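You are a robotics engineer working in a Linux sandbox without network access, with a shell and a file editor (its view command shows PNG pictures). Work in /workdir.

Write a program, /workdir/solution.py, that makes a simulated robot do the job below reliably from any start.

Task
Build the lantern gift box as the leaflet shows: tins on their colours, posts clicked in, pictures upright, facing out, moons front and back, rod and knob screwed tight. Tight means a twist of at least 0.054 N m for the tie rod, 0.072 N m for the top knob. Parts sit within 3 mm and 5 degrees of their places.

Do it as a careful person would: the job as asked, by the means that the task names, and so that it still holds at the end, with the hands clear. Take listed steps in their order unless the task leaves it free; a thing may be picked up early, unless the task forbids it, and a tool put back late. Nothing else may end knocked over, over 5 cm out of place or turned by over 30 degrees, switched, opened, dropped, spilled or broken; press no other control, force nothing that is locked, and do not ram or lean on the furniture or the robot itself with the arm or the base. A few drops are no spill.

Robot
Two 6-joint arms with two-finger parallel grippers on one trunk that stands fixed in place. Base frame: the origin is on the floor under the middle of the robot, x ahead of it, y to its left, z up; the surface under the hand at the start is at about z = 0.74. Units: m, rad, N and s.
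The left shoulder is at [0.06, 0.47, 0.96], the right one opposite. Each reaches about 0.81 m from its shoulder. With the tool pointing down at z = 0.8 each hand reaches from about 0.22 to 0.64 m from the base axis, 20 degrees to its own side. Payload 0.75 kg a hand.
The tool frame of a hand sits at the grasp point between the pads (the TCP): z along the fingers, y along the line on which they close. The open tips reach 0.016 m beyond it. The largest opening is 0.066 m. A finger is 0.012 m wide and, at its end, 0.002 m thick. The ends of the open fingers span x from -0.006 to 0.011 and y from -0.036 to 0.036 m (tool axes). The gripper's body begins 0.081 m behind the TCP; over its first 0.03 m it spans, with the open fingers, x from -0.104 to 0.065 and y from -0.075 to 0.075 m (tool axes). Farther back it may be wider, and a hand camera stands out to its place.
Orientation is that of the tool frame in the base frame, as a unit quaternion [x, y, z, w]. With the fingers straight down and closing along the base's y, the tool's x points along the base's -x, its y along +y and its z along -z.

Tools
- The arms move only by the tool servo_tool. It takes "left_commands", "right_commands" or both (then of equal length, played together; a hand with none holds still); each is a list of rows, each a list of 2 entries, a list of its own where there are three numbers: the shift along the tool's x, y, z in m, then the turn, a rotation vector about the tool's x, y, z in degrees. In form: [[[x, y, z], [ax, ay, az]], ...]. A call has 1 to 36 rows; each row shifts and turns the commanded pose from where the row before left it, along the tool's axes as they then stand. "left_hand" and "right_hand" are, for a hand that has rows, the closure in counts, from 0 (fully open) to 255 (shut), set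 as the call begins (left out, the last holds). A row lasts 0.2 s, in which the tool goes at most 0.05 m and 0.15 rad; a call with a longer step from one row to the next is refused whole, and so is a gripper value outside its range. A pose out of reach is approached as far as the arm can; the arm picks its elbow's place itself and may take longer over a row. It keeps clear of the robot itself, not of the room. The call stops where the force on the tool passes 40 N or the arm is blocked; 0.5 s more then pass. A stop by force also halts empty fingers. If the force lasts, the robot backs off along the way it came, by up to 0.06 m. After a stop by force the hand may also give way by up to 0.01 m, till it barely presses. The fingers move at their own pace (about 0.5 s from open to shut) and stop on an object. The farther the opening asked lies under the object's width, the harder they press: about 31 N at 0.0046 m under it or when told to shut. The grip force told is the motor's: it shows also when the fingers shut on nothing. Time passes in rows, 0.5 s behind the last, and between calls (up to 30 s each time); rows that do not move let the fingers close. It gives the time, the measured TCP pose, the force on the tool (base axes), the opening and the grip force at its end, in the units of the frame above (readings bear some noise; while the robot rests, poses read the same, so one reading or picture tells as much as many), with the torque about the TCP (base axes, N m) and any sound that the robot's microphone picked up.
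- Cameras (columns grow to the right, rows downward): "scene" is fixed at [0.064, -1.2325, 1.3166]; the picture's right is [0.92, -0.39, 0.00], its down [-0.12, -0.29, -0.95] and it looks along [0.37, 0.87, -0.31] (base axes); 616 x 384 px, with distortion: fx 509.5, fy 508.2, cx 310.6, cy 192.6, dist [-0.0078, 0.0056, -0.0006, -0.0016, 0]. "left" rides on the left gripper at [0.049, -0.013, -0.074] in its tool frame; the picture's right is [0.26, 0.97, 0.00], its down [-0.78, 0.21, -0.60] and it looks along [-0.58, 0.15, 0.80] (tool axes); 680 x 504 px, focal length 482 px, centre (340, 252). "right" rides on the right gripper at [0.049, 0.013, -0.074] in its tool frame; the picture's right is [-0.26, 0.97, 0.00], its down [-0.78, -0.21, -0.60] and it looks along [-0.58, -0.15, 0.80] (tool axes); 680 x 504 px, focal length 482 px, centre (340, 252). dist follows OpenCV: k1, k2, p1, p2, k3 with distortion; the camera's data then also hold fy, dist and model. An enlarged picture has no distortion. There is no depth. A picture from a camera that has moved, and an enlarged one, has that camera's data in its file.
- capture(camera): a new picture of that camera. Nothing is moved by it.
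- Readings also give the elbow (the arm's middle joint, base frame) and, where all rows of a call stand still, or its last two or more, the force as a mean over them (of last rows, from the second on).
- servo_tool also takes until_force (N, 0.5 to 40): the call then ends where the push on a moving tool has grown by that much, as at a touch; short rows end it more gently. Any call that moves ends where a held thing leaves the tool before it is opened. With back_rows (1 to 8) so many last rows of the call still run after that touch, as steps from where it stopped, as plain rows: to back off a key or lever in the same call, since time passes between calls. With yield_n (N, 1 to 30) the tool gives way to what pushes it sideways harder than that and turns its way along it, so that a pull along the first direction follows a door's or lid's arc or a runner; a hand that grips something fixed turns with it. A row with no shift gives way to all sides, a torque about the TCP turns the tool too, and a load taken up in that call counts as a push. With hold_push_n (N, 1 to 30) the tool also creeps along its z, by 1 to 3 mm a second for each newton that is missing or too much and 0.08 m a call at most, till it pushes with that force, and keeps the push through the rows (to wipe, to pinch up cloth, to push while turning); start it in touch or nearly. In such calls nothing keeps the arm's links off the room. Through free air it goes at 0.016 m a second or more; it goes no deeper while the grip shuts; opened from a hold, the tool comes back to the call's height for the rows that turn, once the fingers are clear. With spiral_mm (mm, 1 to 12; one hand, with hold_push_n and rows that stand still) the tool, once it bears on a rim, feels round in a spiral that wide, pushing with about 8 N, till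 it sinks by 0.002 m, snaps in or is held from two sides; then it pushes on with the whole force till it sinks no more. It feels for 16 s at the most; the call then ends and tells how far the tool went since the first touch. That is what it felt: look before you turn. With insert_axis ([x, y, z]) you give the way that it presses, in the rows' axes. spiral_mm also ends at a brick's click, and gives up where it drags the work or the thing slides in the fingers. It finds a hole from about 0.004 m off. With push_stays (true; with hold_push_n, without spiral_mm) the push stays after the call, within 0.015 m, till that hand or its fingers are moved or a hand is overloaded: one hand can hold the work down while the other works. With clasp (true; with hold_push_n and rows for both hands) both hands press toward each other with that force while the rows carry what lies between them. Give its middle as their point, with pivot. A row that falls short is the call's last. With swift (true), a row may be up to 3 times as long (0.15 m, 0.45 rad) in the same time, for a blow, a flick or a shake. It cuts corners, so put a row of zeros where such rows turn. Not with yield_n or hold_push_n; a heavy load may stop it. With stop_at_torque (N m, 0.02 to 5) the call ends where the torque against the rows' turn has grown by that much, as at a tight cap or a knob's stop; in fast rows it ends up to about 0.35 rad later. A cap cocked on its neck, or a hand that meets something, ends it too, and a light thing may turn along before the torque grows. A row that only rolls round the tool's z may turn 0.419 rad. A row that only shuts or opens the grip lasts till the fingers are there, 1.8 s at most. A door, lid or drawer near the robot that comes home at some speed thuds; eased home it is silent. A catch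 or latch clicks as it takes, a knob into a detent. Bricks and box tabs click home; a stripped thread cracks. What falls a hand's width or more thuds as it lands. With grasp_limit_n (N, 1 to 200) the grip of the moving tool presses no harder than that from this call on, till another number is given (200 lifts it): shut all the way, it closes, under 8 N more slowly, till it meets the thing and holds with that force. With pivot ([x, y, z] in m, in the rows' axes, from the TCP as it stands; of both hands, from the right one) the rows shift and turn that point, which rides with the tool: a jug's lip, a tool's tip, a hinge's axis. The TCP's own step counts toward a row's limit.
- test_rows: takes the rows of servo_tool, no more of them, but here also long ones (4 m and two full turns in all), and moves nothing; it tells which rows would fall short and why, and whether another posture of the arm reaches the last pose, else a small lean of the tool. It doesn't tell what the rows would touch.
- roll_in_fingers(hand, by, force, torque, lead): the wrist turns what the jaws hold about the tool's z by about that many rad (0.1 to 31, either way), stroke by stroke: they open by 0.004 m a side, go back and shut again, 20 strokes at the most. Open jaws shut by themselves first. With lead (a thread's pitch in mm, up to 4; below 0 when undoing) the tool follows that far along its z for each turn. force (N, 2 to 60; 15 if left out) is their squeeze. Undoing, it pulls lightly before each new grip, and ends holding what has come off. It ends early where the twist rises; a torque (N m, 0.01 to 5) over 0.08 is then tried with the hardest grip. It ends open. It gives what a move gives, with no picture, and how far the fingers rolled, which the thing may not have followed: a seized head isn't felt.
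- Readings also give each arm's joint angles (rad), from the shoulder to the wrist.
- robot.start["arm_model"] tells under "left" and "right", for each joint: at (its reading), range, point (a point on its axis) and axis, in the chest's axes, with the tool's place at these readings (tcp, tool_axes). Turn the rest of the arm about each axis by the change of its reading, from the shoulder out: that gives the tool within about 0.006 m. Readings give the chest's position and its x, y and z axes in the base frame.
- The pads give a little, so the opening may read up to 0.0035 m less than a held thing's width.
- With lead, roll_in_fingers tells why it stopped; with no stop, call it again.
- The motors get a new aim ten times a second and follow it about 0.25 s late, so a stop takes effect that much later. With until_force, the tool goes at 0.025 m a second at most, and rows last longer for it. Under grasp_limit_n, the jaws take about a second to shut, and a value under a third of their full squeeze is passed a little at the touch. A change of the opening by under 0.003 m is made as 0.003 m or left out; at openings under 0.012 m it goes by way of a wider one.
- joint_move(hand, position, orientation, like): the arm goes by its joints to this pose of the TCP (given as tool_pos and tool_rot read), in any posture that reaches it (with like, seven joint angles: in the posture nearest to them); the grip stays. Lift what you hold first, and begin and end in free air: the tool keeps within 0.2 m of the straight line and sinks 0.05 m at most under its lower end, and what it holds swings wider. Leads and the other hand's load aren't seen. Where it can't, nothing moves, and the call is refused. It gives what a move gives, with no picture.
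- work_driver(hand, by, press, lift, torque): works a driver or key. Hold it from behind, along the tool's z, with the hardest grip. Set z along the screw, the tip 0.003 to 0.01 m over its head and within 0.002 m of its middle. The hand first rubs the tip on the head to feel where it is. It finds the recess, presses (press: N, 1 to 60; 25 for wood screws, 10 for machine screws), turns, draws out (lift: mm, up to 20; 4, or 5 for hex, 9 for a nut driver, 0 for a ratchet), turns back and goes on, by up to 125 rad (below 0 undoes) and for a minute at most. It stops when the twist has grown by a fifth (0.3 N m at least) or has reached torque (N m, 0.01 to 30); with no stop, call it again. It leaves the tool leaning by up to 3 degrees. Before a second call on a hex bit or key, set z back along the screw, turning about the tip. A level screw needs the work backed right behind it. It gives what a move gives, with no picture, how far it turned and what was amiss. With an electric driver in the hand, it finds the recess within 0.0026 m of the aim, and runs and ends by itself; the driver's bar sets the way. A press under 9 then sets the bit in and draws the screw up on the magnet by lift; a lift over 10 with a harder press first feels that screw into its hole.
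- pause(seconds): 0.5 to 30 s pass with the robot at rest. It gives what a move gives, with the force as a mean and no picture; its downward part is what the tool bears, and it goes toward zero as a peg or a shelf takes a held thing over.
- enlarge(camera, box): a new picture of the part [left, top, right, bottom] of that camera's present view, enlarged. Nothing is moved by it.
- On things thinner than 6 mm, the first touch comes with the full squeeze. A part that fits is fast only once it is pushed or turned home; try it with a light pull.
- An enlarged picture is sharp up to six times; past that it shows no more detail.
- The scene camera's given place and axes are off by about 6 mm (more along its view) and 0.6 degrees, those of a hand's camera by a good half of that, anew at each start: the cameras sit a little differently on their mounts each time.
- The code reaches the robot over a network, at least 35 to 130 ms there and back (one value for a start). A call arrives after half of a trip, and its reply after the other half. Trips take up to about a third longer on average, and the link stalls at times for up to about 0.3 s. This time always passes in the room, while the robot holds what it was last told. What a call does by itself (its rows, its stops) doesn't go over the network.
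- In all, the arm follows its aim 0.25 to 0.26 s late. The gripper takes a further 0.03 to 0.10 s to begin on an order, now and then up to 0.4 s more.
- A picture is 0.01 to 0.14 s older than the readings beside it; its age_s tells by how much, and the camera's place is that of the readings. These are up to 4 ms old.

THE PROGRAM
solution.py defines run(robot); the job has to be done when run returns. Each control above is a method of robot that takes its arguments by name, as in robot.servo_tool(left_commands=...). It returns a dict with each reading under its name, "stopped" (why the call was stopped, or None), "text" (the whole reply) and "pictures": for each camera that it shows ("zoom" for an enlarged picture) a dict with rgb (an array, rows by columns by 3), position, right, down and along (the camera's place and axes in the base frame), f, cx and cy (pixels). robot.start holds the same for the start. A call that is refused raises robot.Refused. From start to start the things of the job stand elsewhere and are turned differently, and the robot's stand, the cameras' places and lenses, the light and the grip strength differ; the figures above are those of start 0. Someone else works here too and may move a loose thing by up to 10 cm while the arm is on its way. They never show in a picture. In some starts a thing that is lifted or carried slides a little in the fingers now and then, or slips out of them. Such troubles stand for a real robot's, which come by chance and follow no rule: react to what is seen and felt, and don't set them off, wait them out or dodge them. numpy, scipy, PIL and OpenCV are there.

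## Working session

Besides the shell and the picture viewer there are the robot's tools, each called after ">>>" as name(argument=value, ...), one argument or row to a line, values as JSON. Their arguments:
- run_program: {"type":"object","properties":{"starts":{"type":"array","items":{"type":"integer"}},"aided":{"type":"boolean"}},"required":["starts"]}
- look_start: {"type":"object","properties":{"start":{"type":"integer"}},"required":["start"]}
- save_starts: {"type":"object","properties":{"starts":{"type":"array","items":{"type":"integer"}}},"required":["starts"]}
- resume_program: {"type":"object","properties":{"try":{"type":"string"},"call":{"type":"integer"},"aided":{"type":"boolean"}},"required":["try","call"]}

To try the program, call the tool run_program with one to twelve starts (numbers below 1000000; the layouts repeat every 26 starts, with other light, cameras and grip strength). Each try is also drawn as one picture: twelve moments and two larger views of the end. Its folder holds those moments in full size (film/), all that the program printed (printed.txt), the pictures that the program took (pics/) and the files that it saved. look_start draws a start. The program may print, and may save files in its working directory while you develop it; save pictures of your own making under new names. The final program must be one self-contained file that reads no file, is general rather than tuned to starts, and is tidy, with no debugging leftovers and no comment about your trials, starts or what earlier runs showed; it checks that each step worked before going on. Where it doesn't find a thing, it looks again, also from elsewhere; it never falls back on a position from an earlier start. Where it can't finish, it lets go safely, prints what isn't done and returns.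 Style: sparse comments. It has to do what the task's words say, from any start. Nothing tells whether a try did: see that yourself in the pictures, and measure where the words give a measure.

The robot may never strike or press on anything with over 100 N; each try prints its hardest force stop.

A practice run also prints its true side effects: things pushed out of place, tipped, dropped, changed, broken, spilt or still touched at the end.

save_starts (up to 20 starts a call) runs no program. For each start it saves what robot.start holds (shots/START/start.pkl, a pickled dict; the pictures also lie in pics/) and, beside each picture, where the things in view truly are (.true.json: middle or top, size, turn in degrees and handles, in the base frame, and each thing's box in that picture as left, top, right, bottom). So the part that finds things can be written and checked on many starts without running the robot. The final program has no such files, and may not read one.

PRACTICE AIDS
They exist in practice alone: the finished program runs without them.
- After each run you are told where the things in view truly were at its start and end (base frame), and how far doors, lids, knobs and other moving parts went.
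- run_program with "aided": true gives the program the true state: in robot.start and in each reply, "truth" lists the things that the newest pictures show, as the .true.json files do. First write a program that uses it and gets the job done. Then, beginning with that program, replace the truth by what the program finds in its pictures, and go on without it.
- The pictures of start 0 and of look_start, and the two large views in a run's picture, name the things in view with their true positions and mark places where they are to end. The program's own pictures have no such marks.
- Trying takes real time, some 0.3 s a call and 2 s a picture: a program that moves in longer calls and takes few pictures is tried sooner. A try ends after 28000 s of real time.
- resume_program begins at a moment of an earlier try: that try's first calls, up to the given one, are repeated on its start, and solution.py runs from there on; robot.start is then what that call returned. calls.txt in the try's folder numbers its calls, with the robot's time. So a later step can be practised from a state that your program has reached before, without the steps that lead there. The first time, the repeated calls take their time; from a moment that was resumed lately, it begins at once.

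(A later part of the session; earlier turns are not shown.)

```bash
cd /workdir && cat src/f_find.py
```

```text
# ---------------------------------------------------------------- finding the kit

RACK_REGION = ((0.42, 0.66), (0.05, 0.38))
BASE_REGION = ((0.38, 0.70), (-0.22, 0.10))
TRAY_REGION = ((0.26, 0.72), (-0.60, -0.08))
COLOURS = ("orange", "green", "purple", "white")


def middle_of(region, height=0.03):
    return np.r_[np.mean(region, 1), TABLE + height]


def around(point, reach):
    return [(x - reach, x + reach) for x in point[:2]]


class Kit(Cell):
    """Knows the parts, and finds them on the table."""

    def __init__(self, robot):
        super().__init__(robot)

        def stock(name, shape, width, slots):
            return [Part(name, shape, width, slot, self.rack) for slot in slots]
        self.base, self.rack = Body("base", base_shape()), Body("rack", rack_shape())
        self.tins, self.posts = stock("tin", tin_shape(), 40, TIN_SLOTS), stock("post", post_shape(), 18, POST_SLOTS)
        self.panels, (self.rod,) = stock("panel", panel_shape(), 2, PANEL_SLOTS), stock("rod", rod_shape(), 12, [ROD_SLOT])
        self.roofs = [Part(name, roof_shape(*size), 2 * size[3]) for name, size in (("large roof", LARGE_ROOF), ("small roof", SMALL_ROOF))]
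        self.knob = Part("knob", knob_shape(), 29)
        self.wells = self.front = self.moons = self.rack_home = None

    def discover(self, arm, body, yaws, region, hidden=()):
        """Finds the base or the rack anew, which needs no calibrated arm."""
        self.calibration.forget(body)
        self.rest(arm.mate)
        before, middle, targets = body.T, middle_of(region, 0.05), self.family(body, ["panel"])
        stances = [level(0, 0, body.place[2], yaw * DEG) for yaw in yaws]
        scene = [other for other in self.scene if other not in hidden]

        def guesses(view):
            yield from self.candidates([view], body, scene, stances, region, 0.006)
            for reach in (40, 120):
                body.T = before
                Loose(body, 1, 1).hunt([view], targets, scene, (reach, reach, 0), (0, 0, 18), 12)
                yield body.T
        for azimuth in arm.heading(middle) - arm.sign * np.array([0, 25, -25, 45]):
            view = self.look(arm, middle, azimuth + np.array([0, 15, -15, 35, -35]), (0.42, 0.37, 0.3), (0, 10, 20), [*hidden, *self.family(body)])
            if not self.calibration.knows(arm):
                self.measure_mount(arm, [view])
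            for body.T in guesses(view):
                if self.sight(arm, view, body, targets, 46, 0.55, hidden):
                    self.calibration.solve()
                    return view
            body.T = before
        raise Missing(body, "is nowhere to be seen")

    def relocate(self, body):
        """Finds the base or the rack near where it was, turned much the same way."""
        arm = self.left if body is self.rack or self.right.load is not None else self.right
        self.discover(arm, body, yaw_of(body.T) / DEG + np.arange(-30, 31, 5), around(body.place, 0.14))

    def calibrate(self, arm, body, targets, focus, looks, least):
        """Sights a landmark from several sides; returns the views in which it was found."""
        views, failed = [], False
        for azimuths, distance, tilts in looks:
            try:
                view = self.look(arm, apply(body.T, focus), azimuths, (distance, distance + 0.05, distance + 0.12), tilts)
            except NoView:
                continue
            if self.sight(arm, view, body, targets, 60):
                self.calibration.solve()
                views.append(view)
            elif failed:
                raise Missing(body)
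            else:
                failed = True
        if len(views) < least:
            raise Missing(body, "isn't clearly seen")
        return views

    def survey_rack(self):
        arm, rack, views = self.left, self.rack, []
        targets = [rack, self.rod] + self.tins + self.posts + self.panels[:2]
        if not self.calibration.knows(arm):
            unknown = Body("unknown", Shape().box((380, 0, 740), (750, 520, 970)))
            rack.T, self.things = level(*middle_of(RACK_REGION, 0)), [unknown] + targets + self.panels[2:]
            views.append(self.discover(arm, rack, range(-21, 22, 3), RACK_REGION, [unknown]))
        self.things = targets + self.panels[2:]
        looks = [((-85, -70), 0.33, (10,)), ((-40,), 0.3, (30, 20)), ((15, 0), 0.36, (25, 10)), ((-25,), 0.33, (0,))]
        views += self.calibrate(arm, rack, targets, (-0.02, 0, 0.08), looks, 3)
        self.measure_mount(arm, views)
        self.calibration.solve()
        patch = np.array(square(8, TIN_HEIGHT) + [p for z in (35, 50, 74) for p in square(14.4, z) + ring(20.4, z, 2)[1::2]]) * MM
        self.tins = [self.tins[i] for i in self.sort_colours(arm, rack, [apply(tin.pose, patch) for tin in self.tins])]
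        face = np.array([(-1.6, y, z) for y in (-45, -35, 35, 45) for z in (70, 90, 105, 115)]) * MM
        for (blue,) in self.tally(arm, rack, ["blue"], [apply(panel.pose, face) for panel in self.panels]):
            if np.diff(np.sort(blue))[1] > 0.25:
                self.moons = [self.panels[i] for i in np.argsort(blue)[2:]]
                for panel in self.panels:
                    panel.shape = panel_shape("moon" if panel in self.moons else "blossoms")
                return

    def survey_base(self):
        arm, base, views = self.right, self.base, []
        if not self.calibration.knows(arm):
            base.T, self.things = level(*middle_of(BASE_REGION, FEET)), self.family(self.rack) + [base]
            views.append(self.discover(arm, base, range(0, 90, 5), BASE_REGION))
        self.rest(self.left)
        looks = [((100, 85), 0.3, (10, 20)), ((-5, 10), 0.3, (20, 10)), ((50,), 0.24, (35, 25)), ((45,), 0.28, (0, 10))]
        views += self.calibrate(arm, base, [base], EZ * DECK * MM, looks, 3)
        self.measure_mount(arm, views)
        self.calibration.solve()
        self.orient_base()
        self.rest(arm)
        self.calibrate(self.left, base, [base], EZ * DECK * MM, [((-70, -55, -45), 0.32, (15, 25, 35)), ((-95, -85, -60), 0.34, (25, 35, 15, 45))], 1)
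        self.rest(self.left)

    def orient_base(self):
        """Finds each colour's well. The front, with the label, is the side of the orange and the green one."""
        wells = np.array(square(WELL, DECK - WELL_DEPTH)) * MM
        floors = [apply(self.base.pose, well + np.array(square(3, WELL_DEPTH + 0.5)) * MM) for well in wells]
        self.wells = wells[self.sort_colours(self.right, self.base, floors)]
        self.front = unit((self.wells[0] + self.wells[1]) * [1, 1, 0])
        if norm(self.front) < 0.5:
            raise Missing(self.base, "isn't coloured as in the leaflet")

    def tally(self, arm, body, colours, patches):
        """The share of each colour in each patch of points on a body, from ever more views."""
        shares, counts, points = np.zeros((len(colours), len(patches))), np.zeros(len(patches)), np.vstack(patches)
        for n, turn in enumerate((0, 15, -15, 40, -40)):
            azimuths = arm.heading(points.mean(0)) + turn + np.array([0, 10, -10])
            view = self.look(arm, points, azimuths, (0.3, 0.35, 0.26)) if n else arm.capture()
            for i, P in enumerate(patches):
                P = P[view.clear(P, self.scene, margin=0.0)]
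                if len(P):
                    counts[i] += len(P)
                    shares[:, i] += [view.shows(colour, P).sum() for colour in colours]
            if counts.min() >= 3:
                note("   tally", colours, (shares / counts).round(2).tolist(), counts)  #dbg
                yield shares / counts
        raise Missing(body, "doesn't show its colours")

    def sort_colours(self, arm, body, patches):
        """Which of four patches has each of the tins' colours."""
        for shares in self.tally(arm, body, COLOURS[:3], patches):
            scores = sorted((shares[range(3), order[:3]].sum(), order) for order in itertools.permutations(range(4)))
            if scores[-1][0] - scores[-2][0] > 0.25:
                return list(scores[-1][1])

    def follow_rack(self, view):
        """The rack is light and shifts a little whenever something is drawn from it."""
        rack, before, targets = self.rack, self.rack.T, self.family(self.rack, ["panel"])
        self.calibration.forget(rack)
        loose = Loose(rack, (2, 2, 0.3), (0.05, 0.05, 1))
        starts = [before] + loose.guesses([view], targets, self.scene, (9, 9, 0), (0, 0, 3))
        hits, share = best_fit([view], targets, [loose], self.scene, starts).support()
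        note("   rack", hits, round(share, 2), untwist(inv(before) @ rack.T) / spread(1, 1))  #dbg
        rack.T = level(*rack.place[:2], before[2, 3], yaw_of(rack.T)) if hits > 60 and share > 0.45 else before

    def confirm(self, arm, part):
        """Makes sure that a thing is within a few millimetres of where it is thought to be, and measures it anew if it is loose."""
        view, before, stocked = arm.capture(), part.T, part.parent is self.rack
        if stocked:
            self.follow_rack(view)
        middle = frame(part.shape.ball[0], part.pose[:3, :3].T)
        if stocked and part.name == "panel":
            Loose(part, 1, 1).hunt([view], [part], self.scene, (0, 5, 0), (0, 6, 0), 8)
        else:
            Loose(part, 1, 1, middle).hunt([view], [part], self.scene, (6, 6, 0), 0, 4)
        fit = Fit([view], [part], [Loose(part, (2, 2, 0.7), (0.5, 0.5, 1.5 if part.pose[2, 2] > 0.9 else 5), middle)], self.scene, (10, 6, 3, 2))
        hits, share = fit.support()
        note("   confirm", part.name, fit.support(), untwist(inv(before) @ part.T) / spread(1, 1))  #dbg
        snap(view, self.family(self.rack) if stocked else [part], self.scene, "take")  #dbg
        found = hits > 25 and share > (0.35 if part.parent else 0.5)
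        if not found or part.parent or part in (self.base, self.rack):
            part.T = before
        if not found:
            raise Missing(part)

    def seated(self, arm, part):
        """Whether the part shows in its place on the base."""
        view, box = arm.capture(), [body for body in self.family(self.base, ("tin", "panel")) if body is not part]
        loose = [Loose(part, 1, 1), Loose(self.base, (2, 2, 0.5), (0.1, 0.1, 1))]
        fit = Fit([view], [part] + box, loose, self.scene, (8, 5, 3, 2))
        (hits, share), offset = fit.support([part]), loose[0].offset
        note("   seated", part.name, (hits, round(share, 2)), offset / spread(1, 1), loose[1].offset / spread(1, 1))  #dbg
        snap(view, [part] + box, self.scene, "seated")  #dbg
        fit.undo()
        return hits > 15 and share > 0.35 and norm(offset[:3]) < 0.003

    def glance(self, arm, part, turn=0):
        points = apply(part.pose, part.shape.skin[::max(1, len(part.shape.skin) // 40)])
        self.rest(arm.mate)
        azimuths = arm.heading(part.place) + turn + np.array([0, 20, -20, 40, -40, 60, -60])
        self.travel(arm, self.viewpoint(arm, points, azimuths, (0.26, 0.32), (15, 30, 5), [part]), still=4)

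    def find_part(self, part):
        """Looks for a part in its place on the base, in its slot, and on the table."""
        arm = self.left if part.slot is not None else self.right
        arm.grip(0.066)
        if part.goal is not None and norm((self.base.pose @ part.goal)[:2, 3] - part.place[:2]) < 0.04:
            part.parent, part.T = self.base, part.goal
            for turn in (-30, 30):
                self.glance(arm, part, turn)
                if self.seated(arm, part):
                    return
        if part.slot is not None:
            part.parent, part.T = self.rack, part.slot
            self.relocate(self.rack)
            self.glance(arm, part)
            self.confirm(arm, part)
        elif part is self.knob:
            self.find_knob()
        else:
            self.find_roofs([part])

    def tray_views(self):
        """Ever more views of the table on the right, to begin with two."""
        views = []
        for azimuth, point in ((20, (0.54, -0.28)), (-10, (0.5, -0.36)), (50, (0.46, -0.22)), (-30, (0.42, -0.46)), (10, (0.56, -0.46)), (60, (0.34, -0.3))):
            views.append(self.look(self.right, (*point, TABLE), (azimuth, azimuth + 15, azimuth - 15), (0.42, 0.36), keep=True))
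            if len(views) > 1:
                yield views

    def find_roofs(self, roofs):
        self.things = [body for body in self.things if body not in roofs]
        stances = [level(0, 0, TABLE + TRAY_TOP * MM, yaw * DEG) for yaw in range(0, 90, 5)]
        for views in self.tray_views():
            for roof in [roof for roof in roofs if roof not in self.things]:
                scene, roof.parent = [roof, self.room] + self.things, None
                for roof.T in self.candidates(views, roof, scene, stances, TRAY_REGION, 0.006):
                    Loose(roof, 1, 1).hunt(views, [roof], scene, (15, 15, 0), (0, 0, 9))
                    fit = Fit(views, [roof], [Loose(roof, (4, 4, 6), (1, 1, 3))], scene, (12, 8, 5, 3, 2))
                    note("   roof", roof.name, fit.support(), roof.place, yaw_of(roof.T) / DEG, rotvec(roof.T)[:2] / DEG)  #dbg
                    for view in views: snap(view, [roof], scene, "roof")  #dbg
                    if fit.support()[0] > 100 and fit.support()[1] > 0.55:
                        self.things.append(roof)
                        break
            if all(roof in self.things for roof in roofs):
                return
        raise Trouble("a roof is nowhere to be seen")

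    def find_knob(self):
        knob, stances = self.knob, self.knob_stances(60)
        self.things = [body for body in self.things if body is not knob]
        knob.parent = None
        for views in self.tray_views():
            for T in self.candidates(views, knob, [self.room] + self.things, stances, TRAY_REGION, 0.005, 2):
                if self.study_knob(apply(T, KNOB_MIDDLE)):
                    return
        raise Trouble("the knob is nowhere to be seen")

    @staticmethod
    def knob_stances(step):
        lying = [rot(EZ * yaw * DEG) @ rot(EY * np.pi / 2) for yaw in range(0, 360, step)]
        return [frame(EZ * (TABLE + 0.02) - R @ KNOB_MIDDLE, R) for R in [np.eye(3)] + lying]

    def study_knob(self, point):
        """Finds out from close by whether the knob stands or lies there, and how."""
        arm, knob = self.right, self.knob
        views = [self.look(arm, point, arm.heading(point) + side * np.array([35, 20, 50]), (0.2, 0.24), (10, 20, 0), keep=True) for side in (-1, 1)]
        fits, scene = [], [knob, self.room] + self.things
        for T in self.candidates(views, knob, scene, self.knob_stances(60), around(point, 0.015), 0.002, 1):
            for stance in self.knob_stances(30):
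                knob.T = shifted(stance, apply(T, KNOB_MIDDLE) * [1, 1, 0])
                fit = Fit(views, [knob], [Loose(knob, 6, (15, 15, 0.01), frame(KNOB_MIDDLE))], scene, (16, 12, 8, 5, 3, 2))
                fits.append((*fit.support(), knob.T))
        hits, share, knob.T = max(fits, key=lambda fit: fit[0] * fit[1], default=(0, 0, knob.T))
        note("   knob", hits, share, apply(knob.T, KNOB_MIDDLE), knob.T[:3, 2], sorted(f[0] for f in fits)[::-1])  #dbg
        for view in views: snap(view, [knob], scene, "knob")  #dbg
        if hits > 40 and share > 0.5:
            self.things = [body for body in self.things if body is not knob] + [knob]
            return True
        return False
```

```bash
cd /workdir && sed -n 1,330p src/g_job.py
```

```text
# ---------------------------------------------------------------- the job

BENCH = np.array([0.28, 0.002])  # where both hands reach the box with their fingers upright
SPOTS = ((0.29, 0.22), (0.29, 0.28), (0.25, 0.25), (0.33, 0.25))  # free table beside it


class Mouth:
    """Where a corner of a held part, its toe, enters a hole. Poses are mm and degrees from there, x toward the toe."""

    def __init__(self, arm, part, base, toe, depth, heading=None):
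        self.arm, self.part, self.base = arm, part, base
        self.toe = level(*np.array(toe) * MM, np.arctan2(toe[1], toe[0]) if heading is None else heading)
        self.entry = shifted(part.goal, EZ * depth * MM) @ self.toe
        self.last, self.path = None, []

    @property
    def pose(self):
        return self.base.pose @ self.entry

    @property
    def state(self):
        return untwist(inv(self.pose) @ self.part.pose @ self.toe) / spread(1, 1)

    def tool(self, *x):
        return self.pose @ twist(np.r_[x, np.zeros(6 - len(x))] * spread(1, 1)) @ inv(self.part.T @ self.toe)

    def hover(self, *x):
        self.arm.move(self.tool(*x), 0.005, still=2)
        self.arm.settle(self.tool(*x), self.pose[:3, 3], (1.2, 1.2, 2), 3)
        self.last = np.r_[self.state, 0, 0, 0]

    def push(self, *x, force=(0, 0, 0), wait=True, step=3.0):
        """Steers the toe toward a pose, with the arm's springs set to press it on with a force (N)."""
        x = np.r_[x, np.zeros(6 - len(x)), force]
        n = int(np.abs((x - self.last) * [1, 1, 1, 1, 1, 1, 3, 3, 1]).max() / step) + 1
        for y in np.linspace(self.last, x, n + 1)[1:]:
            strain = self.arm.strain(self.pose[:3, :3] @ y[6:], apply(self.pose, y[:3] * MM))
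            self.path.append(self.arm.solve(self.tool(*y[:6])) + strain)
        self.last = x
        if wait:
            path, self.path = self.path, []
            if self.arm.follow(path, still=1, touching=True):
                self.last = np.r_[self.state, 0, 0, 0]
            note("      push", x[:6], x[6:], "->", self.state, self.arm.force)  #dbg
        return self.state

    def wiggle(self, z, enough):
        """Pushes down, and to all sides in turn, till the toe has sunk far enough."""
        back = -3 * unit(self.push(0, 0, z, force=(0, 0, -1.5))[:2])
        for R in (np.eye(3), *quarters()[1:], 1.7 * np.eye(3)):
            if self.state[2] > enough:
                x, y = R[:2, :2] @ back
                self.push(x, y, z, force=(0.2 * x, 0.2 * y, -1.5))
        return self.state[2] <= enough

    def glide(self, depths):
        """Lets the part down in stages, as long as it runs freely."""
        for z in depths:
            sag = self.arm.sag
            stopped = self.arm.move(self.tool(0, 0, z), 0.006)
            note("      slide", self.state, self.arm.force)  #dbg
            if stopped or self.state[2] > z + 6:
                self.arm.sag = self.arm.sag if stopped else sag
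                self.arm.ease()
                return

    def withdraw(self, height):
        self.arm.ease()
        self.arm.lift((height - min(self.state[2], 0)) * MM, step=0.004, still=3)


def way_through(*stops):
    return [blend(a, b, s) for a, b in zip(stops, stops[1:])
            for s in np.linspace(0, 1, int(norm(untwist(inv(a) @ b) * [1, 1, 1, 0, 0, 0.15]) / 0.012) + 2)[1:]]


class Job(Kit):
    def slide(self, arms, body, holds, poses):
        """Drags a body over the table through these poses, by the best of the holds (cost, the fingertips' place, width)."""
        start, grips = body.T, []
        for arm, (cost, hold, width), tilt in itertools.product(arms, holds, (10, 20, 30, 36, 44)):
            R = hold[:3, :3] @ aim(0, tilt * DEG)
            G = frame(hold[:3, 3] - R @ FINGERTIP, R)
            path = arm.sweep([shifted(start, EZ * 0.04) @ G] + [shifted(T @ G, EZ * 0.002) for T in [start] + poses])
            share = (len(path) - 2) / len(poses)
            if arm.load is None and share > 0.3 and self.gap(arm, path[1], [body, *arm.mate.bodies], width + 0.02) > 0.002:
                cost += tilt + 20 * np.abs(path)[:, 3].max() + 100 * arms.index(arm) + (share < 1) * (150 - 100 * share)
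                grips.append((cost, arm, G, width, path))
        if not grips:
            raise Trouble(f"the {body.name} is out of reach")
        _, arm, G, width, path = min(grips, key=lambda g: g[0])
        note("   hold", arm.side, G[:3, 3] / MM, G[:3, 2])  #dbg
        self.rest(arm.mate)
        arm.grip(width + 0.025)
        self.travel(arm, path[0])
        self.confirm(arm, body)
        arm.settle(shifted(start @ G, EZ * 0.026), within=(2, 2, 3))
        arm.move(start @ G, 0.005)
        arm.settle(start @ G, within=(2, 2, 1.5))
        arm.grip(0.0)
        note("pinch", arm.opening, arm.force)  #dbg
        if abs(arm.opening - width) > 0.008:
            raise Missing(body, "isn't between the fingers")
        self.calibration.forget(body)
        try:
            arm.drag(path[2:])
        finally:
            T = arm.pose @ inv(G)
            body.T = level(*T[:2, 3], start[2, 3], yaw_of(T))
        arm.ease()
        arm.grip(width + 0.02)
        arm.lift(0.05)
        arm.grip(0.066)

    def way_to_bench(self):
        """Poses of the base on its way along the rack to the bench."""
        base, start = self.base, self.base.T
        square_on = yaw_of(start) - wrap(yaw_of(start) - yaw_of(self.rack.T), np.pi / 2)
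        end = level(*BENCH, TABLE + FEET, yaw_of(start) - wrap(yaw_of(start), np.pi / 2))
        x = apply(inv(self.rack.T), start[:3, 3])[0]
        skin = base.shape.skin[base.shape.skin[:, 2] > 0.01]

        def lane(y):
            return [level(*apply(self.rack.T, (at, y, 0))[:2], TABLE + FEET, square_on) for at in (x - 0.02, min(x - 0.03, -0.225))]

        def risk(poses):
            room = [min(b.shape.gap(apply(inv(b.pose) @ T, skin), 0.03) for b in self.things if not b.rides_on(base)) for T in poses]
            return np.sum(np.exp(-np.array(room) / 0.005) + 0.01)
        return min([way_through(start, end)] + [way_through(start, *lane(y), end) for y in np.arange(-0.24, -0.3, -0.01)], key=risk)

    def place_base(self, within=0.007):
        """Slides the base to the bench, by the web between two wells or by something on it, and measures it there."""
        base, turns = self.base, [frame(R=R) for R in quarters()]
        for attempt in range(3):
            if norm(base.place[:2] - BENCH) < (0.007 if attempt else within) and abs(wrap(yaw_of(base.T), np.pi / 2)) < 7 * DEG:
                return
            holds = [(3 * side, A @ frame(np.array([side * WELL, 0, DECK - 9]) * MM), 0.017) for A in turns for side in (-1, 1)]
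            holds += [(40 * (1 + (part.name == "tin")), part.T @ frame(EZ * (part.shape.skin[:, 2].max() - 0.02)) @ A, part.width)
                      for part in self.family(base, ("base", "panel")) for A in turns]
            self.slide([self.right, self.left], base, holds, self.way_to_bench())
            for arm in (self.right, self.left):
                if arm.load is None:
                    self.rest(arm.mate)
                    looks = [((-70 * arm.sign,), 0.28, (15,)), ((-130 * arm.sign, -120 * arm.sign), 0.28, (10,))]
                    self.calibrate(arm, base, self.family(base, ["panel"]), EZ * DECK * MM, looks, 1)
            note("   bench", base.place / MM, yaw_of(base.T) / DEG)  #dbg

    def slide_rack(self, goal):
        """Slides the rack by the web between two of its empty holes."""
        webs = [(-y / 5, frame(np.array([TIN_SLOTS[0][0], y, RACK_TOP - 7]) * MM), 0.025) for y in (-68, 0, 68)]
        self.slide([self.left], self.rack, webs, way_through(self.rack.T, goal))
        self.relocate(self.rack)
        note("   rack at", self.rack.place / MM, yaw_of(self.rack.T) / DEG, "for", goal[:2, 3] / MM, yaw_of(goal) / DEG)  #dbg

    def bring_rack(self, panel, grips):
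        """Draws the rack nearer and turns it a little, if the panel is beyond the arm's reach."""
        rack, arm = self.rack, self.left

        def stretch(T, panel):
            return min(arm.chain.stretch(shifted(T @ panel.slot @ G, EZ * 0.03)) for G in grips)
        for attempt in range(3):
            if panel.parent is not rack or stretch(rack.T, panel) < 0.972:
                return
            self.rack_home = rack.T if self.rack_home is None else self.rack_home
            shifts = sorted(itertools.product(range(0, -120, -5), range(0, 100, 5)), key=norm)
            goals = (level(*rack.place[:2] + np.array(shift) * MM, TABLE, 15 * DEG) for shift in shifts)
            goal = next((T for T in goals if all(stretch(T, other) < 0.95 for other in self.panels if other.parent is rack)
                         and self.base.shape.gap(apply(inv(self.base.T) @ T, rack.shape.skin), 0.03) > 0.02), None)
            if goal is None:
                raise Trouble("the panels are out of reach")
            self.slide_rack(goal)

    def return_rack(self):
        for attempt in range(3):
            if self.rack_home is None or norm(untwist(inv(self.rack_home) @ self.rack.T) / spread(20, 12)) < 1:
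                return
            self.slide_rack(self.rack_home)

    def grasp(self, arm, part, G, opening, axial=False):
        T = part.pose @ G
        back = (-T[:3, 2] if axial else EZ) * (apply(part.pose, part.shape.skin)[:, 2].max() - T[2, 3] + 0.026)
        arm.grip(opening)
        self.travel(arm, arm.solve(shifted(T, back), np.zeros(6)))
        self.confirm(arm, part)
        T = part.pose @ G
        arm.settle(shifted(T, back), within=(1.5, 1.5, 6), tries=3)
        arm.move(T, 0.01, still=2)
        arm.settle(T, within=(1.5, 1.5, 3), tries=3)
        before = arm.pose  #dbg
        arm.grip(0.0)
        note("   gripped", arm.opening / MM, untwist(inv(before) @ arm.pose) / spread(1, 1))  #dbg
        if not 0.4 * part.width < arm.opening < part.width + 0.004:
            raise Missing(part, "isn't between the fingers")

    @staticmethod
    def shut_on(arm, pose, G):
        """The pose in the hand of a part that stood so, once the fingers have centred it."""
        return twist(untwist(inv(arm.pose) @ pose @ G) * [1, 0, 1, 0, 1, 0]) @ inv(G)

    def take(self, arm, part, options, opening, lifts, release=None, axial=False):
        """Picks a part up by the best of the options; gives the grip and the place that go with it."""
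        G, place = self.choose(arm, part, options, opening, lifts, release)
        self.grasp(arm, part, G, opening, axial)
        part.origin, stocked = part.pose, part.parent is self.rack
        part.parent, part.T, arm.load = arm.hand, self.shut_on(arm, part.origin, G), part
        arm.lift(lifts[0])
        if not stocked:
            self.back_off(arm)
        return G, place

    def hold(self, arm, part, options, opening, lifts, release=None):
        """Gets a part into the hand, with a grip that serves to build it in."""
        if arm.load is None:
            part.grip, place = self.take(arm, part, options, opening, lifts, release)
            part.goal = inv(self.base.pose) @ place
        elif self.has_slid(part):
            self.regrip(arm, part)

    def has_slid(self, part):
        change = untwist(part.T @ part.grip)
        return norm(change[:3]) > 0.011 or norm(change[3:]) > {"rod": 2.5, "knob": 6}.get(part.name, 9) * DEG

    def mind(self, arm, part, floor=0.0):
        if self.watch(arm, part, floor) < 0.35:
            raise Trouble(f"the {part.name} doesn't show in the fingers")
        if self.has_slid(part):
            raise Trouble(f"the {part.name} has slid in the fingers")

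    def regrip(self, arm, part):
        """Stands the part on the table, where the loosened fingers keep it upright while they go over to its grip."""
        held, G, opening = inv(part.T), part.grip, part.width + 0.011
        spots = [level(x, y, TABLE, yaw * DEG) for x, y in SPOTS for yaw in range(-180, 180, 30)] if arm is self.left else [part.origin]
        spot = max(spots, key=lambda S: self.ease_of(arm, [shifted(S, EZ * 0.035) @ held] + [S @ blend(held, G, s) for s in (0, 0.5, 1)], opening=opening)
                   + self.room_for(part, S, 0.02) / MM + self.whim())
        note("   spot", spot[:3, 3], yaw_of(spot) / DEG)  #dbg
        self.travel(arm, arm.solve(shifted(spot, EZ * 0.035) @ held, np.zeros(6)))
        arm.grip(0.0, 10)
        arm.move(shifted(spot, -EZ * 0.001) @ held, 0.005, still=2)
        note("   stood", untwist(inv(spot) @ part.pose) / spread(1, 1), arm.force)  #dbg
        spot = level(*part.place[:2], spot[2, 3], yaw_of(part.pose))
        arm.ease()
        if part.name in ("post", "rod"):
            arm.grip(0.0, 4)
        else:
            arm.grip(opening)
        arm.move(spot @ G, 0.01, still=2)
        arm.settle(spot @ G, within=(1.5, 1.5, 2), tries=3)
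        part.T = self.shut_on(arm, spot, G)
        arm.grip(0.0)
        arm.lift(0.03)

    def put_down(self, arm, part, place):
        T = shifted(place, EZ * -0.001) @ inv(part.T)
        self.travel(arm, arm.solve(shifted(T, EZ * 0.035), np.zeros(6)))
        arm.settle(shifted(T, EZ * 0.025), T[:3, 3], tries=2)
        arm.move(T, 0.005, still=2)
        arm.settle(T, place[:3, 3], (3, 3, 1.5), 2)
        arm.ease()
        part.parent, part.T, arm.load = None, place, None
        arm.grip(part.width + 0.025)
        arm.lift(0.05)

    def release(self, arm, part, opening, lift):
        T = arm.pose
        arm.ease()
        arm.load = None
        part.parent, part.T = self.base, part.goal
        arm.grip(opening)
        arm.lift(lift, T)
        if not self.seated(arm.mate, part):
            raise Missing(part, "isn't in its place")

    def observe(self, arm, points, poses, stay=True):
        """Puts the other hand's camera where it sees the points and stays out of the way of these poses."""
        closing = np.arctan2(poses[0][1, 1], poses[0][0, 1]) / DEG
        azimuths = sorted(range(20, 170, 10), key=lambda a: abs(wrap(arm.sign * a - closing, 180)) + 0.6 * abs(a - 90))
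        ghosts = [body for T in poses for body in arm.ghost(arm.solve(T, np.zeros(6)))]
        if arm.mate.opening < 0.05:
            arm.mate.grip(0.066)
        waiting = arm.q
        self.travel(arm.mate, self.viewpoint(arm.mate, points, arm.sign * np.array(azimuths), (0.27, 0.32, 0.38), (15, 25, 5),
                                             (arm.load,), ghosts, stay and not self.stray), still=4)
        if np.abs(arm.q - waiting).max() > 0.05:
            self.travel(arm, waiting, make_way=False)

    def ease_of(self, arm, poses, ignore=(), opening=None):
        """Room and comfort of the arm at these poses; higher is better."""
        joints = [arm.chain.solve(T, 0.0, 0.98) for T in poses]
        if any(q is None for q in joints):
            return -np.inf
        return min(self.gap(arm, q, [*ignore, *arm.mate.bodies], opening, 0.01, False) / MM
                   - abs(q[3]) - 3 * arm.chain.stretch(T) - 4 * max(0, 0.7 - q[4]) - 20 * max(0, abs(q[5]) - 2.4) for q, T in zip(joints, poses))

    def lead_in(self, arm, part, depth, toes, lean, dip):
        """Dips a leaning part's lowest corner into its hole, draws it against the wall, and rights it there."""
        mouth = max((Mouth(arm, part, self.base, toe, depth) for toe in toes),
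                    key=lambda m: self.ease_of(arm, [m.tool(-4.5, 0, 32, 0, lean), m.tool(0, 0, 0, 0, lean)], [self.base])
                    + self.whim())
        note("   lean toward", mouth.pose[:3, 0])  #dbg
        hole = apply(self.base.pose @ part.goal, EZ * depth * MM)
        points = [hole + EZ * z + 0.008 * np.array([a, b, 0]) for a, b in CORNERS for z in (0.002, 0.025, 0.05)]
        self.travel(arm, arm.solve(mouth.tool(-4.5, 0, 32, 0, lean), np.zeros(6)))
        self.observe(arm, points, [mouth.tool(5, 0, -3, 0, lean), mouth.tool(0, 0, -depth), arm.pose])
        aside = 0.0
        for attempt in range(4):
            self.mind(arm, part)
            mouth.hover(-4.5, 0, 5, 0, lean)
            mouth.push(-4.5, 0, -dip, 0, lean)
            mouth.push(0, 0, -dip - 0.5, 0, lean, wait=False)
            for push in (1.2, 2.2, 3.2):
                if mouth.push(0, 0, -dip - 0.5, 0, lean, force=(push, 0, -1.5))[0] > -1.5:
                    break
            if norm(mouth.state[:2]) < 7:
                mouth.push(0, 0, -dip - 1, 0, 0.7 * lean, force=(1.5, 0, -3.5), wait=False)
                mouth.push(0, aside, -dip - 2, force=(1.5, 0, -3.5), wait=False)
                for sway in ((0, -2), (2, 0), (-2, 0), (0, 2), (0, -3.5)):
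                    state = mouth.push(0, aside, -8, *sway, force=(0.8, 0, -3))
                    if norm(state[:2]) > 10:
                        break
                    if state[2] < -5:
                        return mouth
                    aside = np.clip(aside - 0.25 * state[1], -4, 4)
            mouth.withdraw(20)
        raise Trouble(f"the {part.name} doesn't go in")

    def place_tin(self, i):
        arm, tin = self.left, self.tins[i]
        if tin.parent is self.base:
            return
        grips = [(tilt - 2 * depth, frame(EZ * (TIN_HEIGHT - depth) * MM, aim(heading * DEG, tilt * DEG)))
```

```bash
cd /workdir && sed -n 331,620p src/g_job.py; cat src/h_run.py
```

```text
                 for heading in (-60, -30, 0, 30) for tilt in (5, 15, 25) for depth in (12, 22)]
        places = [self.base.pose @ level(*self.wells[i], k * np.pi / 4) for k in range(8)]
        self.hold(arm, tin, [(*grip, place) for grip in grips for place in places], 0.056, (0.04, 0.1), 0.05)
        mouth = self.lead_in(arm, tin, WELL_DEPTH, [rot(EZ * k * np.pi / 4) @ (20, 0, 0) for k in range(8)], 10, 4)
        mouth.push(0, 0, -WELL_DEPTH, force=(0, 0, -2))
        self.watch(arm, tin)
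        note("   seen", mouth.state)  #dbg
        if norm(mouth.state[:2]) > 3.5 or mouth.state[2] > 3 - WELL_DEPTH:
            raise Trouble("a tin doesn't sink into its well")
        self.release(arm, tin, 0.05, 0.06)

    def place_post(self, i):
        arm, post = self.left, self.posts[i]
        if post.parent is not self.base:
            sockets = [np.array(corner) * MM for corner in square(SOCKET, DECK - TENON)]
            socket = max((p for p in sockets if all(norm(other.T[:3, 3] - p) > 0.01 for other in self.posts[:i])),
                         key=lambda p: apply(self.base.pose, p) @ [0.2, 1, 0])
            grips = [(tilt + h / 3, frame(EZ * h * MM, aim(heading * DEG, tilt * DEG)))
                     for heading in (-90, 0, 90) for tilt in (0, 5, 12, 20, 28) for h in (90, 110, 125)]
            places = [self.base.pose @ level(*socket, k * np.pi / 2) for k in range(4)]
            self.hold(arm, post, [(*grip, place) for grip in grips for place in places], 0.034, (0.045, 0.08))
            mouth = self.lead_in(arm, post, TENON, square(5.9, 0), 15, 2.4)
            arm.snapped = False
            for force in (8, 13, 18, 23, 28):
                if mouth.push(0, 0, -TENON, force=(0, 0, -force))[2] < -TENON - 4 or arm.snapped:
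                    break
            note("   snapped", arm.snapped, force, mouth.state)  #dbg
            post.fast = arm.snapped
            if not post.fast:
                self.watch(arm, post)
                if norm(mouth.state[:2]) > 3 or mouth.state[2] > -7:
                    raise Trouble("a post doesn't sink into its socket")
            self.release(arm, post, 0.034, 0.17 - post.grip[2, 3])
        if not post.fast:
            self.press_home(arm, post)

    def press_home(self, arm, post):
        """Presses on a post's top with the shut fingers till it clicks."""
        top, R = apply(post.pose, EZ * POST_HEIGHT * MM), (post.pose @ post.grip)[:3, :3]
        T = frame(top - R @ FINGERTIP, R)
        self.travel(arm, arm.solve(shifted(T, EZ * 0.02), np.zeros(6)))
        arm.grip(0.0)
        arm.settle(shifted(T, EZ * 0.008), top + EZ * 0.008, (1, 1, 3), 4)
        arm.snapped = False
        arm.follow(arm.line(T, 0.003), touching=True)
        for force in (8, 14, 20, 26, 32):
            if arm.snapped or arm.follow([arm.solve(T) + arm.strain(-force * EZ, top)], touching=True):
                break
        note("   pressed", arm.snapped, force, arm.force, untwist(inv(T) @ arm.pose) / spread(1, 1))  #dbg
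        arm.ease()
        arm.lift(0.025)
        post.fast = arm.snapped
        if not post.fast:
            raise Trouble("a post doesn't click")

    def seek(self, mouth):
        """Rubs a held nut over the end of its screw till it drops on."""
        arm, part = mouth.arm, mouth.part
        for attempt in range(6):
            self.mind(arm, part)
            mouth.hover(0, 0, 3)
            mouth.push(0, 0, 0, wait=False)
            depth = mouth.push(0, 0, -0.5, force=(0, 0, -2))[2]
            for n, x in enumerate((0, 0.8, 1.6, 0, -0.8, -1.6)):
                if depth > -1.3:
                    depth = mouth.push(x, 2.5 * (-1) ** n, -1, force=(0, 0.7 * (-1) ** n, -2), step=1.5)[2]
            mouth.push(0, 0, -2.5, force=(0, 0, -5 if depth < -1.3 else -2))
            self.mind(arm, part, 0.007)
            note("   seen", mouth.state)  #dbg
            if -6 < mouth.state[2] < -1.8 and norm(mouth.state[:2]) < 2.5:
                part.parent, part.T, arm.load = self.base, part.goal, None
                return
            mouth.withdraw(8)
        raise Trouble(f"the {part.name} doesn't find its thread")

    def screw(self, arm, part, free_run, tight, squeeze=200):
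        """Screws a part down; near its seat in short strokes, since slipping fingers soon wander off it."""
        height, twists = (part.pose @ part.grip)[2, 3] + 0.006, []

        def centre(within):
            arm.settle(frame((*self.base.place[:2], height), aim(yaw_of(arm.pose @ frame(R=aim(0).T)))), within=(within, within, 4), tries=3)
        while len(twists) < 32:
            turn, before = min(2.7 - arm.wound, max(0.45, free_run - part.turned)), arm.wound
            if turn > 0.5:
                if arm.roll(turn, turn / (2 * np.pi) * MM, 0.2, stop_at_torque=0.04):
                    free_run = min(free_run, part.turned + 6)
                else:
                    part.drags.append(arm.torque[2])
            else:
                arm.roll(turn, 0.0, 0.06)
                twists.append(arm.torque[2] - np.median(part.drags or [0.1]))
            part.turned += arm.wound - before
            note("   turned", round(part.turned, 2), arm.torque[2], arm.opening, np.array(twists[-1:]))  #dbg
            arm.grip(part.width + 0.02)
            if len(twists) > 3 and np.mean(twists[-4:]) > 0.8 * tight and sorted(twists)[-2] > 1.3 * tight:
                break
            if arm.wound > 2.1:
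                centre(3)
                arm.roll(-2.7 - arm.wound)
            centre(1.3)
            arm.grip(0.0, squeeze)
            if arm.opening < 0.4 * part.width:
                raise Missing(part, "isn't between the fingers")
            arm.follow([arm.q + arm.strain(-4 * EZ, arm.pose[:3, 3])], touching=True, still=0)
        else:
            arm.grip(part.width + 0.02)
            if np.mean(twists[-12:]) < 0.7 * tight:
                raise Trouble(f"the {part.name} doesn't get tight")
        arm.lift(part.shape.skin[:, 2].max() + 0.025 - part.grip[2, 3])
        if not self.seated(arm.mate, part):
            raise Missing(part, "isn't in its place")

    def place_rod(self):
        arm, rod = self.left, self.rod
        if rod.parent is self.base:
            self.grasp(arm, rod, rod.grip, 0.034)
        else:
            square_on, foot = wrap(yaw_of(self.base.T), np.pi / 2), apply(self.base.pose, EZ * DECK * MM)
            options = [(h / 3, frame(EZ * h * MM, aim(heading * DEG)), level(*foot, square_on - heading * DEG))
                       for heading in range(-180, 180, 15) for h in (162, 175, 190)]
            self.hold(arm, rod, options, 0.034, (0.035, 0.08))
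            mouth = Mouth(arm, rod, self.base, (0, 0, 0), STUD, square_on - yaw_of(self.base.pose @ rod.goal))
            self.travel(arm, arm.solve(mouth.tool(0, 0, 75), np.zeros(6)))
            self.observe(arm, [mouth.pose[:3, 3] + np.array(p) * MM for z in (2, 20, 40) for p in square(4, z)], [mouth.tool(0)])
            self.mind(arm, rod)
            mouth.hover(0, 0, 14)
            self.seek(mouth)
        self.screw(arm, rod, 35, 0.054)

    @staticmethod
    def edge_grip(offset, tilt, depth):
        """On a panel's top edge, the hand tilted in the panel's plane."""
        return frame(np.array([0, offset, PANEL_HEIGHT - depth]) * MM, aim(-np.pi / 2, tilt * DEG))

    def find_grooves(self, mouth, tip):
        """One low corner of the panel finds its groove first, then the other."""
        mouth.hover(-2, 0, 4, 0, tip)
        mouth.push(-2, 0, 0, 0, tip, wait=False)
        if not any(mouth.push(-2, y, -2, 0, tip, force=(0, 0.25 * y, -2), step=1.5)[2] < -2.5 for y in (0, 2.5, -2.5)):
            return False
        if not any(mouth.push(0.5, y, -7, 0, tip, force=(1.2, 0.2 * y, -1.5), step=1.5)[0] > -2 for y in (0, 2.5, -2.5)):
            return False
        for yaw in (0, 1.5, -1.5, 2.5, -2.5):
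            state = mouth.push(0.5, 0, -9, 0, 0.5, yaw, force=(1.0, 0, -2), step=1.0)
            if state[2] + 2.1 * state[4] < -3:
                break
        self.watch(mouth.arm, mouth.part)
        x, y, z, _, tip, yaw = mouth.state
        note("   seen", mouth.state)  #dbg
        return (max(z, z + 2.1 * tip) < -2 and max(abs(x), abs(y), abs(y - 2.1 * yaw)) < 5
                and mouth.push(0, 0, -18, force=(0, 0, -1.5), step=5)[2] < -13)

    def slot_panel(self, arm, panel):
        depth, tip = POST_HEIGHT - TENON, 3.0
        mouth = max((Mouth(arm, panel, self.base, (0, y, 0), depth) for y in (-60.4, 60.4)),
                    key=lambda m: self.ease_of(arm, [m.tool(-2, 0, 24, 0, tip)]))
        self.travel(arm, arm.solve(mouth.tool(-2, 0, 24, 0, tip), np.zeros(6)))
        points = [apply(mouth.pose, np.array([x, y, z]) * MM) for x in (5, -10, -110, -126) for y in (-4, 4) for z in (2, 40)]
        self.observe(arm, points, [mouth.tool(0, 0, 10), mouth.tool(0, 0, -depth)], False)
        for attempt in range(4):
            self.mind(arm, panel)
            if self.find_grooves(mouth, tip):
                break
            mouth.withdraw(12)
        else:
            raise Trouble("a panel doesn't find its grooves")
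        mouth.glide((-35, -55, -75, -95, -112, 5 - depth))
        self.watch(arm, panel)
        note("   seen", mouth.state)  #dbg
        if mouth.state[2] > 10 - depth or norm(mouth.state[:2]) > 8:
            raise Trouble("a panel sticks in its grooves")
        self.release(arm, panel, 0.03, 0.05)

    def place_panel(self, i):
        arm, panel = self.left, self.panels[i]
        if panel.parent is self.base:
            return
        if arm.load is None:
            sides = [frame(R=R) @ frame(np.array([-SOCKET, 0, DECK]) * MM) for R in quarters()]
            sides = [T for T in sides if (abs(T[:3, 0] @ self.front) > 0.5) == (panel in self.moons)
                     and not any(other.parent is self.base and np.allclose(other.T, T) for other in self.panels)]
            panel.goal = min(sides, key=lambda T: apply(self.base.pose @ T, (0, 0, 0)) @ [-1, 1, 0])
            panel.grip = None
            options = [((offset == 0) * 5 - depth, self.edge_grip(offset, tilt, depth), None) for offset in (0, 20, 40) for tilt in (25, 35, 45) for depth in (9, 16)]
            self.bring_rack(panel, [G for _, G, _ in options])
            self.take(arm, panel, options, 0.04, (0.028, 0), axial=True)
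        place = self.base.pose @ panel.goal

        def ease(G):
            return self.ease_of(arm, [shifted(place @ G, EZ * h) for h in (0.003, 0.157)], [panel], 0.012)
        if panel.grip is None or ease(panel.grip) == -np.inf:
            grips = [(depth, self.edge_grip(offset, tilt, depth)) for offset in (-15, 0, 15) for tilt in (-35, -25, 25, 35, 45, 52) for depth in (9, 16)]
            panel.grip = max(grips, key=lambda g: 0.25 * g[0] + ease(g[1]))[1]
        note("   side", place[:3, 3], panel.grip[:3, 3] / MM, panel.grip[:3, 2])  #dbg
        if self.has_slid(panel):
            self.regrip(arm, panel)
        self.slot_panel(arm, panel)

    def place_roof(self, roof, size, rest):
        """Threads a roof over the rod, down to what it rests on, so many mm above the deck."""
        arm, depth, (_, _, eave, _, foot, _) = self.right, ROD_HEIGHT - rest, size
        if roof.parent is self.base:
            return
        if arm.load is None and roof.grip is None:
            self.find_roofs([roof])
        goal, opening, turns = frame(EZ * (DECK + rest - eave) * MM), roof.width + 0.02, [frame(R=R) for R in quarters()]
        options = [(tilt, A @ frame(EZ * (foot + 17) * MM, aim(0, tilt * DEG)), self.base.pose @ goal @ B)
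                   for A in turns for B in turns for tilt in range(5, 35, 5)]
        self.hold(arm, roof, options, opening, (0.06, (depth + 25) * MM))
        mouth = Mouth(arm, roof, self.base, (0, 0, eave), depth, 0.0)
        self.travel(arm, arm.solve(mouth.tool(0, 0, eave + 16), np.zeros(6)))
        points = [self.base.place + np.array(p) * MM for z in (DECK + 70, DECK + 135, DECK + ROD_HEIGHT + 20) for p in square(80, z)]
        self.observe(arm, points, [mouth.tool(0, 0, 20), mouth.tool(0, 0, -depth)], False)
        for attempt in range(4):
            self.mind(arm, roof)
            mouth.hover(0, 0, 4)
            if mouth.wiggle(-6, -3.5) and mouth.wiggle(-26, -21.5):
                break
            mouth.withdraw(10)
        else:
            raise Trouble(f"the {roof.name} doesn't go over the rod")
        rim = eave - depth
        mouth.glide(np.linspace(-26, rim + 6, int(depth / 20) + 1)[1:])
        for attempt in range(3):
            self.watch(arm, roof)
            if mouth.state[2] > rim + 16:
                raise Trouble(f"the {roof.name} sticks on the rod")
            mouth.last = np.r_[mouth.state, 0, 0, 0]
            if any(mouth.push(0, 0, rim - 3, 0, 0, yaw, force=(0, 0, -1.5), step=1.5)[2] < rim - 2 for yaw in (0, 1, -1, 2, -2, 3, -3)):
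                mouth.push(0, 0, -depth, force=(0, 0, -3))
            self.watch(arm, roof)
            note("   seen", mouth.state)  #dbg
            if mouth.state[2] < 2.5 - depth:
                break
            arm.ease()
            arm.lift(0.005, step=0.004, still=2)
        else:
            raise Trouble(f"the {roof.name} doesn't settle")
        self.release(arm, roof, opening, (depth - foot + 30) * MM)

    def stand_knob(self):
        """Takes the lying knob with the hand tilted one way, and stands it on the table with the hand tilted the other."""
        arm, knob = self.right, self.knob
        middle, axis = apply(knob.T, KNOB_MIDDLE), knob.T[:3, 2]
        side = unit(np.cross(EZ, axis))
        R = np.c_[np.cross(side, axis), side, axis]
        knob.T = frame(middle - R @ KNOB_MIDDLE, R)

        def grip(tilt, roll):
            R = aim(0, tilt * DEG, roll)
            return frame(KNOB_MIDDLE - 0.009 * R[:, 2], R)
        spots = [level(0.31, y, TABLE, yaw * DEG) for y in (-0.27, -0.35) for yaw in range(0, 360, 30)]
        options = [(0, G, spot) for G in (grip(52, 0), grip(40, np.pi)) for spot in spots]
        lying = [level(0.36, -0.3, TABLE + 0.0144, yaw * DEG) @ frame(R=rot(EY * np.pi / 2)) @ frame(-KNOB_MIDDLE) for yaw in (-45, 0, 60, 120)]
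        options += [(200, grip(90, roll), place) for roll in (0, np.pi) for place in lying]
        knob.grip = None
        self.put_down(arm, knob, self.take(arm, knob, options, 0.056, (0.05, 0.04))[1])

    def place_knob(self):
        arm, knob = self.right, self.knob
        if knob.parent is self.base:
            self.grasp(arm, knob, knob.grip, 0.056)
        else:
            if knob not in self.things:
                self.find_knob()
            if arm.load is not None and knob.grip is None:
                self.put_down(arm, knob, knob.origin)
            for attempt in range(4):
                if arm.load is None and knob.T[2, 2] < 0.9:
                    self.stand_knob()
                    if not self.study_knob(apply(knob.T, KNOB_MIDDLE)):
                        raise Missing(knob)
            if arm.load is None:
                if knob.T[2, 2] < 0.9:
                    raise Trouble("the knob won't stand")
                knob.T = frame(apply(knob.T, KNOB_MIDDLE) - KNOB_MIDDLE)
            square_on, foot = wrap(yaw_of(self.base.T), np.pi / 2), apply(self.base.pose, EZ * (DECK + KNOB_SEAT) * MM)
            options = [(0, frame(EZ * 0.028, aim(heading * DEG)), level(*foot, square_on - heading * DEG)) for heading in range(-180, 180, 15)]
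            self.hold(arm, knob, options, 0.056, (0.04, 0.025))
            mouth = Mouth(arm, knob, self.base, (0, 0, 0), ROD_HEIGHT - KNOB_SEAT, square_on - yaw_of(self.base.pose @ knob.goal))
            self.travel(arm, arm.solve(mouth.tool(0, 0, 16), np.zeros(6)))
            self.observe(arm, [mouth.pose[:3, 3] + np.array(p) * MM for z in (-30, -5, 20) for p in square(16, z)], [mouth.tool(0)], False)
            self.seek(mouth)
        self.screw(arm, knob, 39, 0.072, 14)
class Lantern(Job):
    done = 0

    def steps(self):
        step = functools.partial
        return [("finding the rack", self.survey_rack), ("finding the base", self.survey_base),
                ("finding the roofs", step(self.find_roofs, self.roofs)), ("the base", self.place_base),
                *[(f"the {colour} tin", step(self.place_tin, i)) for i, colour in enumerate(COLOURS)],
                *[(f"post {i + 1}", step(self.place_post, i)) for i in range(4)],
                ("the tie rod", self.place_rod),
                *[(f"panel {n + 1}", step(self.place_panel, i)) for n, i in enumerate((1, 0, 3, 2))],
                ("the large roof", step(self.place_roof, self.roofs[0], LARGE_ROOF, 130)),
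                ("the small roof", step(self.place_roof, self.roofs[1], SMALL_ROOF, 174)),
                ("the top knob", self.place_knob), ("putting the rack back", self.return_rack)]

    def recover(self):
        """Gets the hands clear and finds what has gone astray."""
        for arm in self.arms:
            arm.ease()
            if arm.load is None and arm.opening < 0.05:
                arm.grip(arm.opening + 0.016)
            self.back_off(arm)
        while self.astray:
            body = self.astray[-1]
            if body in (self.base, self.rack):
                self.relocate(body)
            else:
                self.find_part(body)
            self.astray.remove(body)

    def persist(self, step):
        """Tries a step till it works, looking from other places each time; gives the last trouble if it never does."""
        self.stray, self.astray, last = 0.0, [], None
        for attempt in range(8):
            try:
                if attempt:
                    self.stray = self.dice.uniform(-18, 18) if attempt > 1 else 0.0
                    self.recover()
                if self.done > 3:
                    self.place_base(0.018)
                step()
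                return None
            except Exception as trouble:
                last = trouble
                note("RETRY", trouble if isinstance(trouble, Trouble) else "CRASH " + repr(trouble), [f"{f.name}:{f.lineno}" for f in __import__("traceback").extract_tb(trouble.__traceback__)][1:])  #dbg
                if isinstance(trouble, Missing) and trouble.body not in self.astray:
                    self.astray.append(trouble.body)
        return last

    def let_go(self, arm):
        """Puts what the hand holds back where it came from, and clears the hand."""
        self.astray = []
        self.recover()
        if arm.load is not None:
            part = arm.load
            self.put_down(arm, part, part.origin if part.slot is None else self.rack.pose @ part.slot)
            self.recover()
        self.rest(arm)

    def build(self):
        steps = self.steps()
        while self.done < len(steps):
            note("STEP", self.done, steps[self.done][0])  #dbg
            trouble = self.persist(steps[self.done][1])
            if trouble:
                print(f"Stopped because {trouble}. Not done: {', '.join(name for name, _ in steps[self.done:])}.")
                break
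            self.done += 1
            save(self, f"step{self.done}")  #dbg
        for arm in self.arms:
            try:
                self.let_go(arm)
            except Exception as trouble:
                print(f"The {arm.side} hand isn't parked because {trouble}.")


def run(robot):
    Lantern(robot).build()
```

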